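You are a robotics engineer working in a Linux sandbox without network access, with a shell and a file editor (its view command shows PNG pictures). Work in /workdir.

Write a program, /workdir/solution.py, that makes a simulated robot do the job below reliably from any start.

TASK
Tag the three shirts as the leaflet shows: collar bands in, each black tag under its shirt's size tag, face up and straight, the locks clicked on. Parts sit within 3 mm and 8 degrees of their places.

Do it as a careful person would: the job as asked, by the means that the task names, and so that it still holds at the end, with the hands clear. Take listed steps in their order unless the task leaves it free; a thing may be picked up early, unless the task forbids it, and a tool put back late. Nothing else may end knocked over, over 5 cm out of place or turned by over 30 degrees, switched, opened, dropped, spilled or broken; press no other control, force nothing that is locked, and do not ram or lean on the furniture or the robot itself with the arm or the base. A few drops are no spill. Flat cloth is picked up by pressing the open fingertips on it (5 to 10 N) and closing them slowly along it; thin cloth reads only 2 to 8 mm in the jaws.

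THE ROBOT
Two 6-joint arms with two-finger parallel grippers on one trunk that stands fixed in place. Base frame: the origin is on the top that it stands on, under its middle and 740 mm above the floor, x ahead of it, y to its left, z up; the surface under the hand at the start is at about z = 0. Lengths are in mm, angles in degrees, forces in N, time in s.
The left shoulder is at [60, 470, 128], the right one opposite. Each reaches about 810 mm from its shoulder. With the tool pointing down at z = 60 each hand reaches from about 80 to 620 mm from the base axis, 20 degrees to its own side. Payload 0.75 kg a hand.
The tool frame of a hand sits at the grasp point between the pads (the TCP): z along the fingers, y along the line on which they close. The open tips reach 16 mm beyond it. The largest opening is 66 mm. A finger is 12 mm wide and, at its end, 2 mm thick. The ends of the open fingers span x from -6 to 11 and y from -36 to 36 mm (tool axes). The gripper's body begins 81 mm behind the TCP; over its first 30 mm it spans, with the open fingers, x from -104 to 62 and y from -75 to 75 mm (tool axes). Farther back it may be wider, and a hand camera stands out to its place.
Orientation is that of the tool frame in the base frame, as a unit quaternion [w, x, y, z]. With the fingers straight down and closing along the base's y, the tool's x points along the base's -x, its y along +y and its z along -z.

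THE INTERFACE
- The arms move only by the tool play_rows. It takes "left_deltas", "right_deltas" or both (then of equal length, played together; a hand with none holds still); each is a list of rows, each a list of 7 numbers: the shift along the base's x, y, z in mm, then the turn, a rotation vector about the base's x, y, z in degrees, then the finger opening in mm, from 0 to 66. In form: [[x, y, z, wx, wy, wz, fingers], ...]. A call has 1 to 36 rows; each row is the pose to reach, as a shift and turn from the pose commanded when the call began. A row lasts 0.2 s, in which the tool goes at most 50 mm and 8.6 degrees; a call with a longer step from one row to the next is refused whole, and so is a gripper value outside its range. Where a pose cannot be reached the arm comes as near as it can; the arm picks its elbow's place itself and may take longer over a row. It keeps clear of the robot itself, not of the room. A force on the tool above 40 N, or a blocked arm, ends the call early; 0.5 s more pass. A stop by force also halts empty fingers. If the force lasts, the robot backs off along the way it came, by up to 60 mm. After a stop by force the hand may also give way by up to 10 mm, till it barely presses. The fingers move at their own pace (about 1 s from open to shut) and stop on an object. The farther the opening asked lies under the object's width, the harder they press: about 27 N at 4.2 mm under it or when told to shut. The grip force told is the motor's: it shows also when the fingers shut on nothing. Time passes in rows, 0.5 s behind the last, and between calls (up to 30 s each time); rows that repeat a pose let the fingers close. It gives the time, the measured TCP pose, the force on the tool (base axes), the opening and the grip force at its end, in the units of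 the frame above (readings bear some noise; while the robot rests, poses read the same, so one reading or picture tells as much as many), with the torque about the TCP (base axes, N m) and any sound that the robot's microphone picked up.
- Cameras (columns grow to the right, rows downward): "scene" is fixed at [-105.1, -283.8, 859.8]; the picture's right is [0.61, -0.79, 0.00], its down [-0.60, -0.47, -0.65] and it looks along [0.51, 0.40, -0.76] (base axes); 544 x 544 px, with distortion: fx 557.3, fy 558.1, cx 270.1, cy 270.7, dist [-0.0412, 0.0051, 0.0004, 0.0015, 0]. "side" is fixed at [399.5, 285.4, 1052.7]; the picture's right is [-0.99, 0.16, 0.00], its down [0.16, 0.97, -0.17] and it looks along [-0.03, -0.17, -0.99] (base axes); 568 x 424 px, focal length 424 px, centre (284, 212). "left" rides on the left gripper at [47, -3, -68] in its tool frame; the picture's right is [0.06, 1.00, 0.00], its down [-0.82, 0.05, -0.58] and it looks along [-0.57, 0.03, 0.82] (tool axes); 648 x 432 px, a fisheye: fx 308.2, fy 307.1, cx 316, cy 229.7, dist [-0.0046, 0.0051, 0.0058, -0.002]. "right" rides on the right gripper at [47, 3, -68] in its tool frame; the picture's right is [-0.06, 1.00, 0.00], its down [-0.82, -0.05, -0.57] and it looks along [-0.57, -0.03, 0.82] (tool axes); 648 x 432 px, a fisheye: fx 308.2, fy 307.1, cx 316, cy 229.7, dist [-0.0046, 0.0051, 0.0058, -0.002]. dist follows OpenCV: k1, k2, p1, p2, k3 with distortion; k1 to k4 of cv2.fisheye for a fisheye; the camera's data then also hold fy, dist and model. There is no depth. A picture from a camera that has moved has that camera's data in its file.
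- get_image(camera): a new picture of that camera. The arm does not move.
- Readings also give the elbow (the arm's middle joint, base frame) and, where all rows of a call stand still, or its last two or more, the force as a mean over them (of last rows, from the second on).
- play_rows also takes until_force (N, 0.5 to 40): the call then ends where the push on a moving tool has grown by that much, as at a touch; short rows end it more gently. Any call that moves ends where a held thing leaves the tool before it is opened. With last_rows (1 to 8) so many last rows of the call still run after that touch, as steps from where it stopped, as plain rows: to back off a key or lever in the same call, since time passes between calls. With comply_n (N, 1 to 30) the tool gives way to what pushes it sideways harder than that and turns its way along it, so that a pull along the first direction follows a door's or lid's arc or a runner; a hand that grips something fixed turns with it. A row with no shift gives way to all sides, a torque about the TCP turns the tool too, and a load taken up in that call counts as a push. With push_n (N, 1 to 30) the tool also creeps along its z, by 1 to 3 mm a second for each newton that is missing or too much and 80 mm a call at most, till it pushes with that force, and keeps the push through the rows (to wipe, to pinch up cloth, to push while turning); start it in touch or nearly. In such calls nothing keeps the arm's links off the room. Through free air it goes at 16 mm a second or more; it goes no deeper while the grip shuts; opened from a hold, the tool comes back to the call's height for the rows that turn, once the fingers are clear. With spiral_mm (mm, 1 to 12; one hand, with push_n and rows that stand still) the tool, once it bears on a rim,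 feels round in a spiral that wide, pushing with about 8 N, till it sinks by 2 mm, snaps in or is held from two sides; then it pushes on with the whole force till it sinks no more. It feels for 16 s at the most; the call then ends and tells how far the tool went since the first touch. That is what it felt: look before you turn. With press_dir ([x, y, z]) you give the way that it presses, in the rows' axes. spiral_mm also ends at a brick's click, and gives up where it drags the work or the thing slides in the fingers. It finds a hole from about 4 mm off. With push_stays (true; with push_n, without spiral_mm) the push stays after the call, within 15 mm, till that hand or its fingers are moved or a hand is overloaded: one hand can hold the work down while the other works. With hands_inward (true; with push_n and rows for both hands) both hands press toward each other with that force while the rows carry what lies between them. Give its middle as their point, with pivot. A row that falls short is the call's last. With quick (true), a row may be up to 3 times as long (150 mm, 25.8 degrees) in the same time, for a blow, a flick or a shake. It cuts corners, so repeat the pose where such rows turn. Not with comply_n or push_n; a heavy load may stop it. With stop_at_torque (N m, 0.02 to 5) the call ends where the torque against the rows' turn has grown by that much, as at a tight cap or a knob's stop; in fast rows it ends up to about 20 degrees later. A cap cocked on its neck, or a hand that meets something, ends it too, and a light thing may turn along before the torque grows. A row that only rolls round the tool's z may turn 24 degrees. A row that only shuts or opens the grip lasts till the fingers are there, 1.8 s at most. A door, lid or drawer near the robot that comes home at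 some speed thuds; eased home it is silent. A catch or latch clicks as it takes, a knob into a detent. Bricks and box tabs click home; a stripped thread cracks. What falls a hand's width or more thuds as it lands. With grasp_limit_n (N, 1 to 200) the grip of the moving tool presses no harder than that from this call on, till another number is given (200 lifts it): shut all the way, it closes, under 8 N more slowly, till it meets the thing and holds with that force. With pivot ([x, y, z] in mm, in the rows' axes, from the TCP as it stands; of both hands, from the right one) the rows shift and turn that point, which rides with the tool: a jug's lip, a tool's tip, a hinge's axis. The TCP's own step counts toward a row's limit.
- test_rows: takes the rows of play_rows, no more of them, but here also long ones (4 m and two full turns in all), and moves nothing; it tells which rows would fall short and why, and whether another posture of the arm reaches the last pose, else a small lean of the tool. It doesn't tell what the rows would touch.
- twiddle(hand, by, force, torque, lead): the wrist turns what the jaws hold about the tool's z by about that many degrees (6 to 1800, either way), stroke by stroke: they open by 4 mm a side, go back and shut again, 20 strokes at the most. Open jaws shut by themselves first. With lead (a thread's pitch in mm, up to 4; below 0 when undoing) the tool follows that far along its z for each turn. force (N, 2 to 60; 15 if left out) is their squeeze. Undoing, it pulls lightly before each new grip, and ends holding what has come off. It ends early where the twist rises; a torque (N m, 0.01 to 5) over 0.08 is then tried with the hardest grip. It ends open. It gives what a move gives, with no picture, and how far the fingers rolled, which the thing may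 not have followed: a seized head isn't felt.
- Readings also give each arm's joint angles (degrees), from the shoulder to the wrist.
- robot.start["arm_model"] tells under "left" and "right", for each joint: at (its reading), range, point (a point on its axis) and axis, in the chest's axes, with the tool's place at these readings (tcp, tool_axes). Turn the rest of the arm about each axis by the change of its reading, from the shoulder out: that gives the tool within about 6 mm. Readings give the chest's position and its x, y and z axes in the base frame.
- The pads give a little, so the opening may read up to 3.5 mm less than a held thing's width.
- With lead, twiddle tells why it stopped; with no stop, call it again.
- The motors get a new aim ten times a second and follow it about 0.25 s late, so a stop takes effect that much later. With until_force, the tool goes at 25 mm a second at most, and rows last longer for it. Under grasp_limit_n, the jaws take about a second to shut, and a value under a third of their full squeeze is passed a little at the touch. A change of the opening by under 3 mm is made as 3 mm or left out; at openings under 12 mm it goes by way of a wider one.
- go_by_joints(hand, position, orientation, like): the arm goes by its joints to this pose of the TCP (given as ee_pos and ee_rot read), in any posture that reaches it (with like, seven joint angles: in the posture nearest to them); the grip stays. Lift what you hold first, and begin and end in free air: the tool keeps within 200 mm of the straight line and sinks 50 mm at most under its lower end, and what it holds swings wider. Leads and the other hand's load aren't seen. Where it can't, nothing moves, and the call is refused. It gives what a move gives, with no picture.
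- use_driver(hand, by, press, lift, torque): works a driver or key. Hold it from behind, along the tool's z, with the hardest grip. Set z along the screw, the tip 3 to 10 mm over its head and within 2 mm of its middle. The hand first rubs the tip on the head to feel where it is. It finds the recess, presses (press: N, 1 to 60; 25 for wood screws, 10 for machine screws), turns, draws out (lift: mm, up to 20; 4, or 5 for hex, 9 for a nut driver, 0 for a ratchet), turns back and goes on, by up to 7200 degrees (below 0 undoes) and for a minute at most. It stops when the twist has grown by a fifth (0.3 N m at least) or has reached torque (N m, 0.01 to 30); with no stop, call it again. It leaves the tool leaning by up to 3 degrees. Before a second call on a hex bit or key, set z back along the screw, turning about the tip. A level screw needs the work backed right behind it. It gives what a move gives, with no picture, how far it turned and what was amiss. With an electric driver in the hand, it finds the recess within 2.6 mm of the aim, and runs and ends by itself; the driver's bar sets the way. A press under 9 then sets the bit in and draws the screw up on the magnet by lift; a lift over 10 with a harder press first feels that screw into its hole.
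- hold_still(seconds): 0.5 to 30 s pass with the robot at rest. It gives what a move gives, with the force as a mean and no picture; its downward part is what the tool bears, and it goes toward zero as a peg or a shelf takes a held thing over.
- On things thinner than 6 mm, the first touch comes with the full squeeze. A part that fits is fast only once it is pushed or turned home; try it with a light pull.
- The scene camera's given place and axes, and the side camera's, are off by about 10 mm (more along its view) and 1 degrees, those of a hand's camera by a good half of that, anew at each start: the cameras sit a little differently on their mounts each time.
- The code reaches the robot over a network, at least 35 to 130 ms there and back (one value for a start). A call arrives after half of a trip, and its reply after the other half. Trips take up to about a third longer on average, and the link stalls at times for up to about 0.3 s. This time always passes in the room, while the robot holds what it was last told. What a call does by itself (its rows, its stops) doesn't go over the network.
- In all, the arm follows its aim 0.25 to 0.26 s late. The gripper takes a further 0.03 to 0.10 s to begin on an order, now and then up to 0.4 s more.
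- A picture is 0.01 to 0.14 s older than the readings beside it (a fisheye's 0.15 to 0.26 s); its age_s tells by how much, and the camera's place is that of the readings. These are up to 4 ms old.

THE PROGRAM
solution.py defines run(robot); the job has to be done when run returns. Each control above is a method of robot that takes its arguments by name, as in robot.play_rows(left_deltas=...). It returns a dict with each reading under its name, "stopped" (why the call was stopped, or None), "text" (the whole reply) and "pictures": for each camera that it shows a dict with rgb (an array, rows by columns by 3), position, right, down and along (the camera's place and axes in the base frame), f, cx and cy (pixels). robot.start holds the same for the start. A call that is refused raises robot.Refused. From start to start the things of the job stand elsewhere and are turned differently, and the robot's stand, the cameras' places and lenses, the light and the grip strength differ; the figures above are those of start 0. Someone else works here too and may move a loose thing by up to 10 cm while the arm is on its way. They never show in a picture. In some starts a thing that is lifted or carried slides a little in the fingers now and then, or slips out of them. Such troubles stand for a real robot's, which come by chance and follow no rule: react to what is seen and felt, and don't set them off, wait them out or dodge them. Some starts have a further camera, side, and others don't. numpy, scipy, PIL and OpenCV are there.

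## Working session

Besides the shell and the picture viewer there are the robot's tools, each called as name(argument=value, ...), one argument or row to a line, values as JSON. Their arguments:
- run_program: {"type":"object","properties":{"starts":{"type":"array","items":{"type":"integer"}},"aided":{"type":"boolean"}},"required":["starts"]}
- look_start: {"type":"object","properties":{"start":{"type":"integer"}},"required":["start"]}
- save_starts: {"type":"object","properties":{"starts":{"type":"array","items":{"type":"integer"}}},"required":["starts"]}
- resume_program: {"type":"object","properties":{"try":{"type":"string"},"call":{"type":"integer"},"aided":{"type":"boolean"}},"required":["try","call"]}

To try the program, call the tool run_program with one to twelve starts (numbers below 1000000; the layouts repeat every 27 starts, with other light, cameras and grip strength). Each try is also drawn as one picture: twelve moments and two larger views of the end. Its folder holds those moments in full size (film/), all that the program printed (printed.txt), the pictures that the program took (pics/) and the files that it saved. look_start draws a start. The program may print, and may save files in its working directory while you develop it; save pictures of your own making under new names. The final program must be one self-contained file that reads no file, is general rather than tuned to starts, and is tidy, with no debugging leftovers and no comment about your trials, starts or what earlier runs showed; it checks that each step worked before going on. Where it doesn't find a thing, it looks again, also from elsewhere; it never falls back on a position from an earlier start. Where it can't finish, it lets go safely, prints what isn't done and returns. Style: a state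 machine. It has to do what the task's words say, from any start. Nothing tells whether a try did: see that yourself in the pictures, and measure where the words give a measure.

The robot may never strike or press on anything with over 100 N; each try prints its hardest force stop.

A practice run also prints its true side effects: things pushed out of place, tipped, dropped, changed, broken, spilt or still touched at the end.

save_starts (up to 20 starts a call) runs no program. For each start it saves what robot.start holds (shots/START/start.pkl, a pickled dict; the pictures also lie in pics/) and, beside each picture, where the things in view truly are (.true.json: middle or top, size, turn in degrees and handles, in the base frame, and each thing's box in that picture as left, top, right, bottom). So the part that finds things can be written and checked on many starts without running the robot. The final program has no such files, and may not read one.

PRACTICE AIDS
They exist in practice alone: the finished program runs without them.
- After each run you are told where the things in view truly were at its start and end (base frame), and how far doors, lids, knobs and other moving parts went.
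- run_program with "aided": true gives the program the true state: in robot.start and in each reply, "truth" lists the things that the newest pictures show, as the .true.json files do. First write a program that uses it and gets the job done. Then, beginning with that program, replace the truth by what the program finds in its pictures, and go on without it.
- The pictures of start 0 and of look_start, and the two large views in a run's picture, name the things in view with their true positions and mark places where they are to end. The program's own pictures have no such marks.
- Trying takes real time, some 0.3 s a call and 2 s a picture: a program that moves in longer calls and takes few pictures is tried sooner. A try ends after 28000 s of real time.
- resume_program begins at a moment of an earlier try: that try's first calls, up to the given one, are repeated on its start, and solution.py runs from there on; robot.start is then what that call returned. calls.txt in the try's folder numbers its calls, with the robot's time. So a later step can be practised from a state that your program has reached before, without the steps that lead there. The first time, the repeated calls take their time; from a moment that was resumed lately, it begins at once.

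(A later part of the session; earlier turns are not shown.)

View /workdir/runs/068_start620588/film.png

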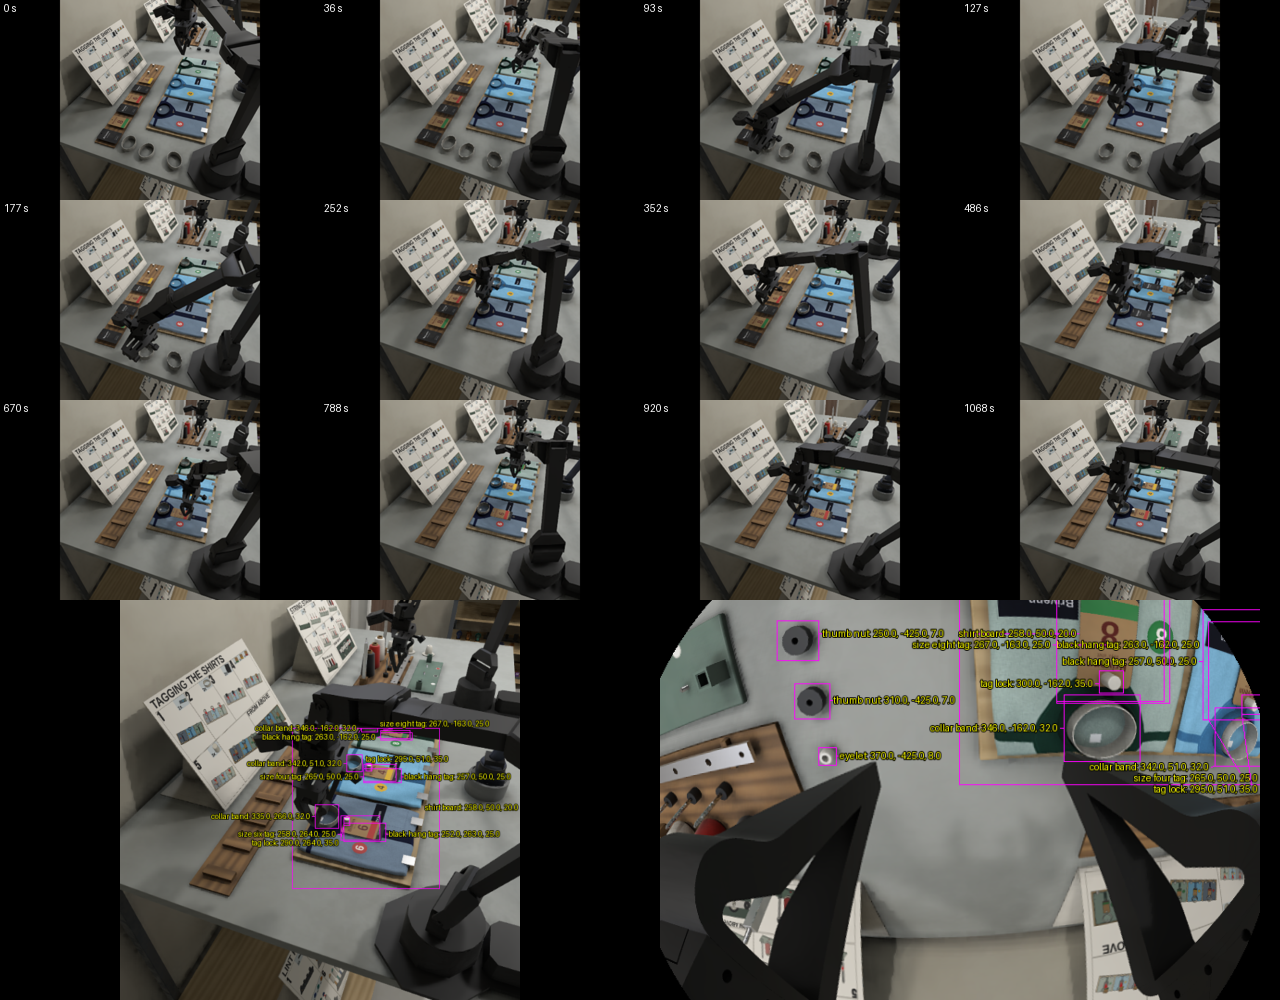

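View /workdir/runs/068_start150013/film.png

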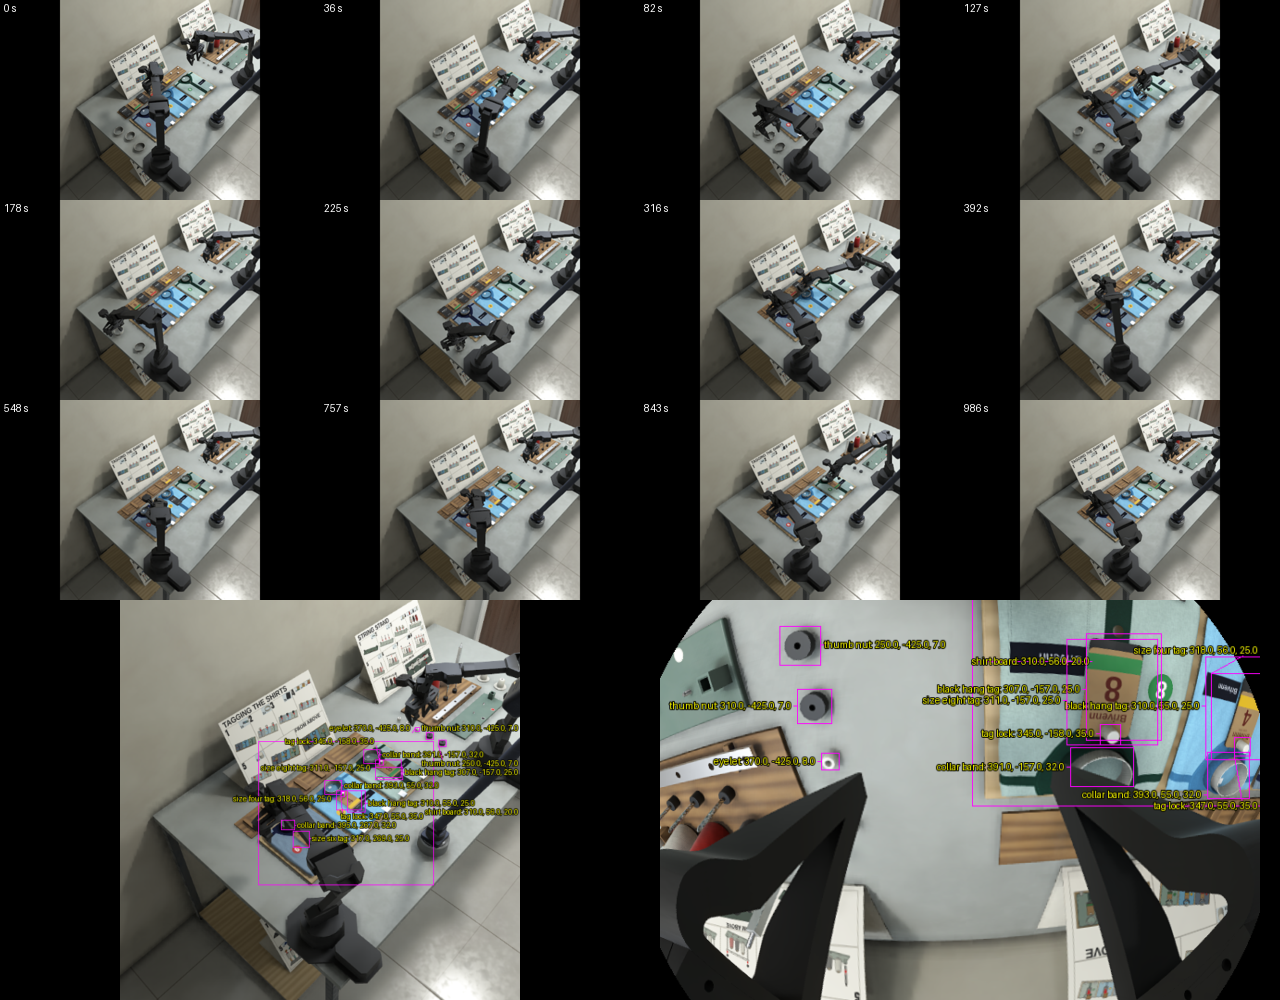

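View /workdir/runs/068_start497/film.png

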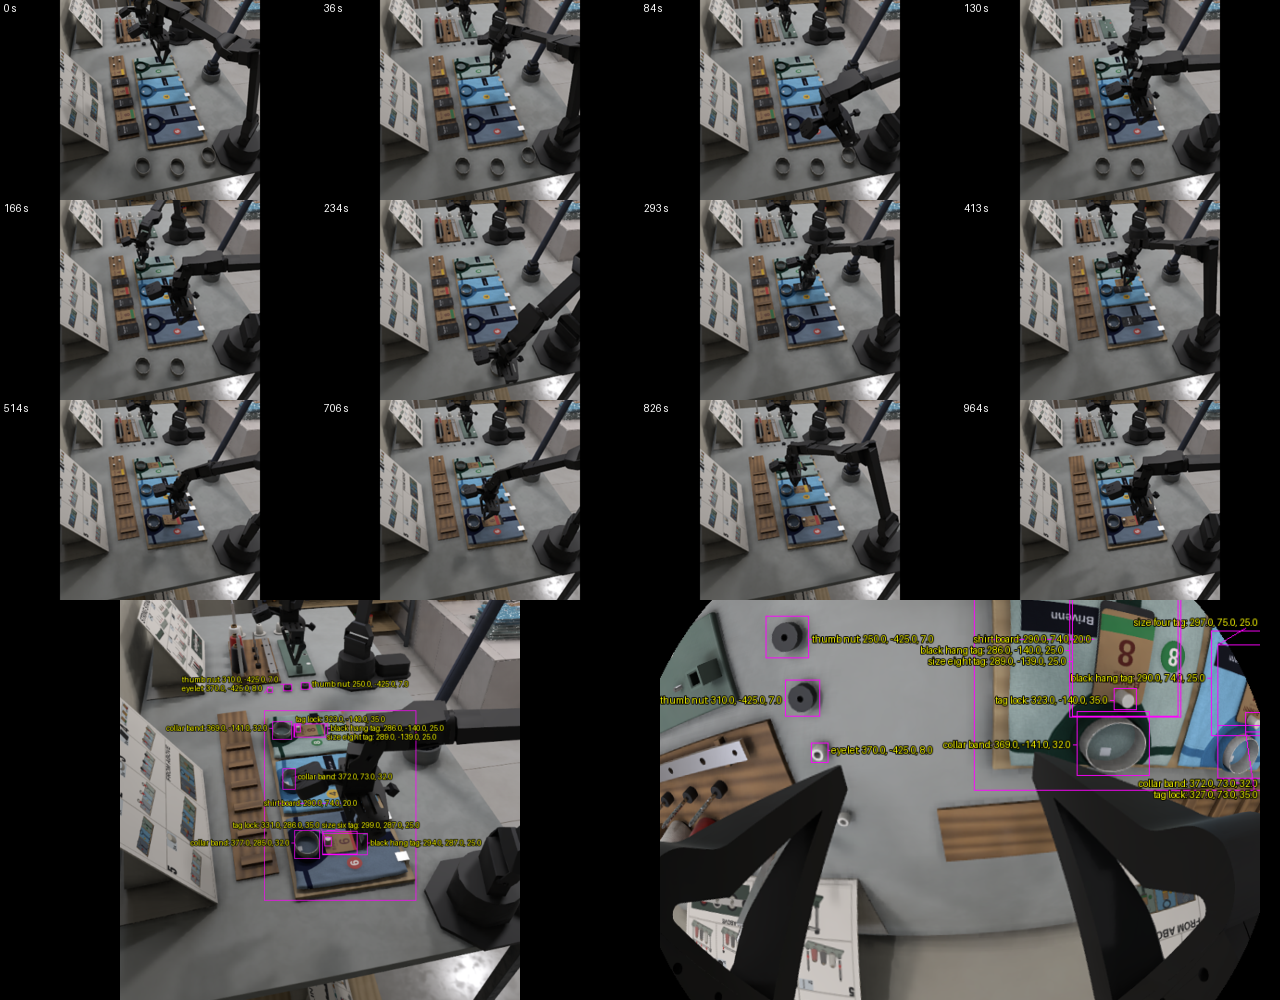

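View /workdir/runs/068_start81237/film.png

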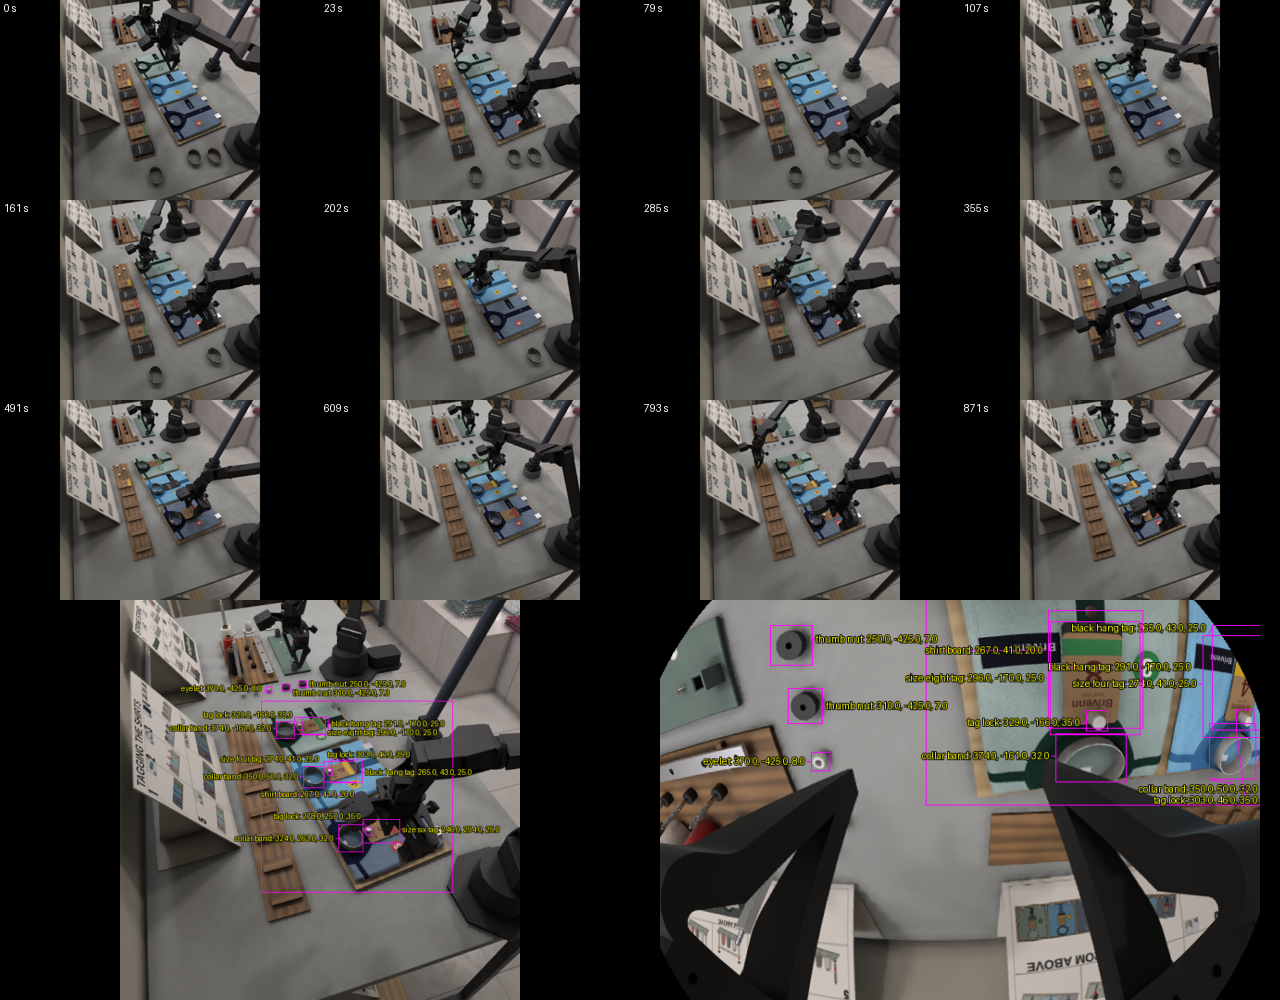

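```bash
cd /workdir && python3 -m py_compile solution.py && echo compiles; grep -nE "open\(|np\.(save|load)|imwrite|imread|pickle|truth|DEBUG|TODO|start [0-9]+|trial" solution.py; cmp solution.py runs/068_start442/solution.py && echo "same as last run"; grep -nE "^(import|from) " solution.py; for d in runs/067_* runs/068_*; do echo "== $d: $(grep -c 'is tagged' $d/printed.txt) tagged"; grep -v 'is tagged' $d/printed.txt | cut -c1-130; done
```

```text
compiles
same as last run
7:import collections
8:import contextlib
9:import itertools
10:import math
12:import cv2
13:import numpy as np
14:from scipy.optimize import least_squares, linear_sum_assignment
== runs/067_start456: 3 tagged
Setback: the collar band is not where it was
Setback: the collar band is not where it was
== runs/068_start150013: 3 tagged
Setback: the right arm was stopped: stopped in row 10 (right hand): the held thing left the tool; the commanded pose is now the me
Setback: the size 4 tag does not yet sit right on shirt 4
== runs/068_start23460: 3 tagged
== runs/068_start406: 3 tagged
== runs/068_start442: 3 tagged
== runs/068_start448: 3 tagged
== runs/068_start497: 3 tagged
Setback: the left arm was stopped: stopped in row 6 (left hand): the held thing left the tool; the commanded pose is now the measu
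Setback: the lock is not where it was
== runs/068_start513: 3 tagged
== runs/068_start519: 3 tagged
== runs/068_start620588: 3 tagged
Setback: the left arm was stopped: stopped in row 7 (left hand): the held thing left the tool; the commanded pose is now the measu
Setback: the left arm was stopped: stopped in row 8 (left hand): the held thing left the tool; the commanded pose is now the measu
Setback: the left arm was stopped: stopped in row 10 (left hand): the held thing left the tool; the commanded pose is now the meas
Setback: the size 6 tag lies too flat to be gripped
Setback: the size 6 tag lies too flat to be gripped
Setback: the lock is not where it was
== runs/068_start7001: 3 tagged
== runs/068_start81237: 3 tagged
== runs/068_start904417: 3 tagged
```

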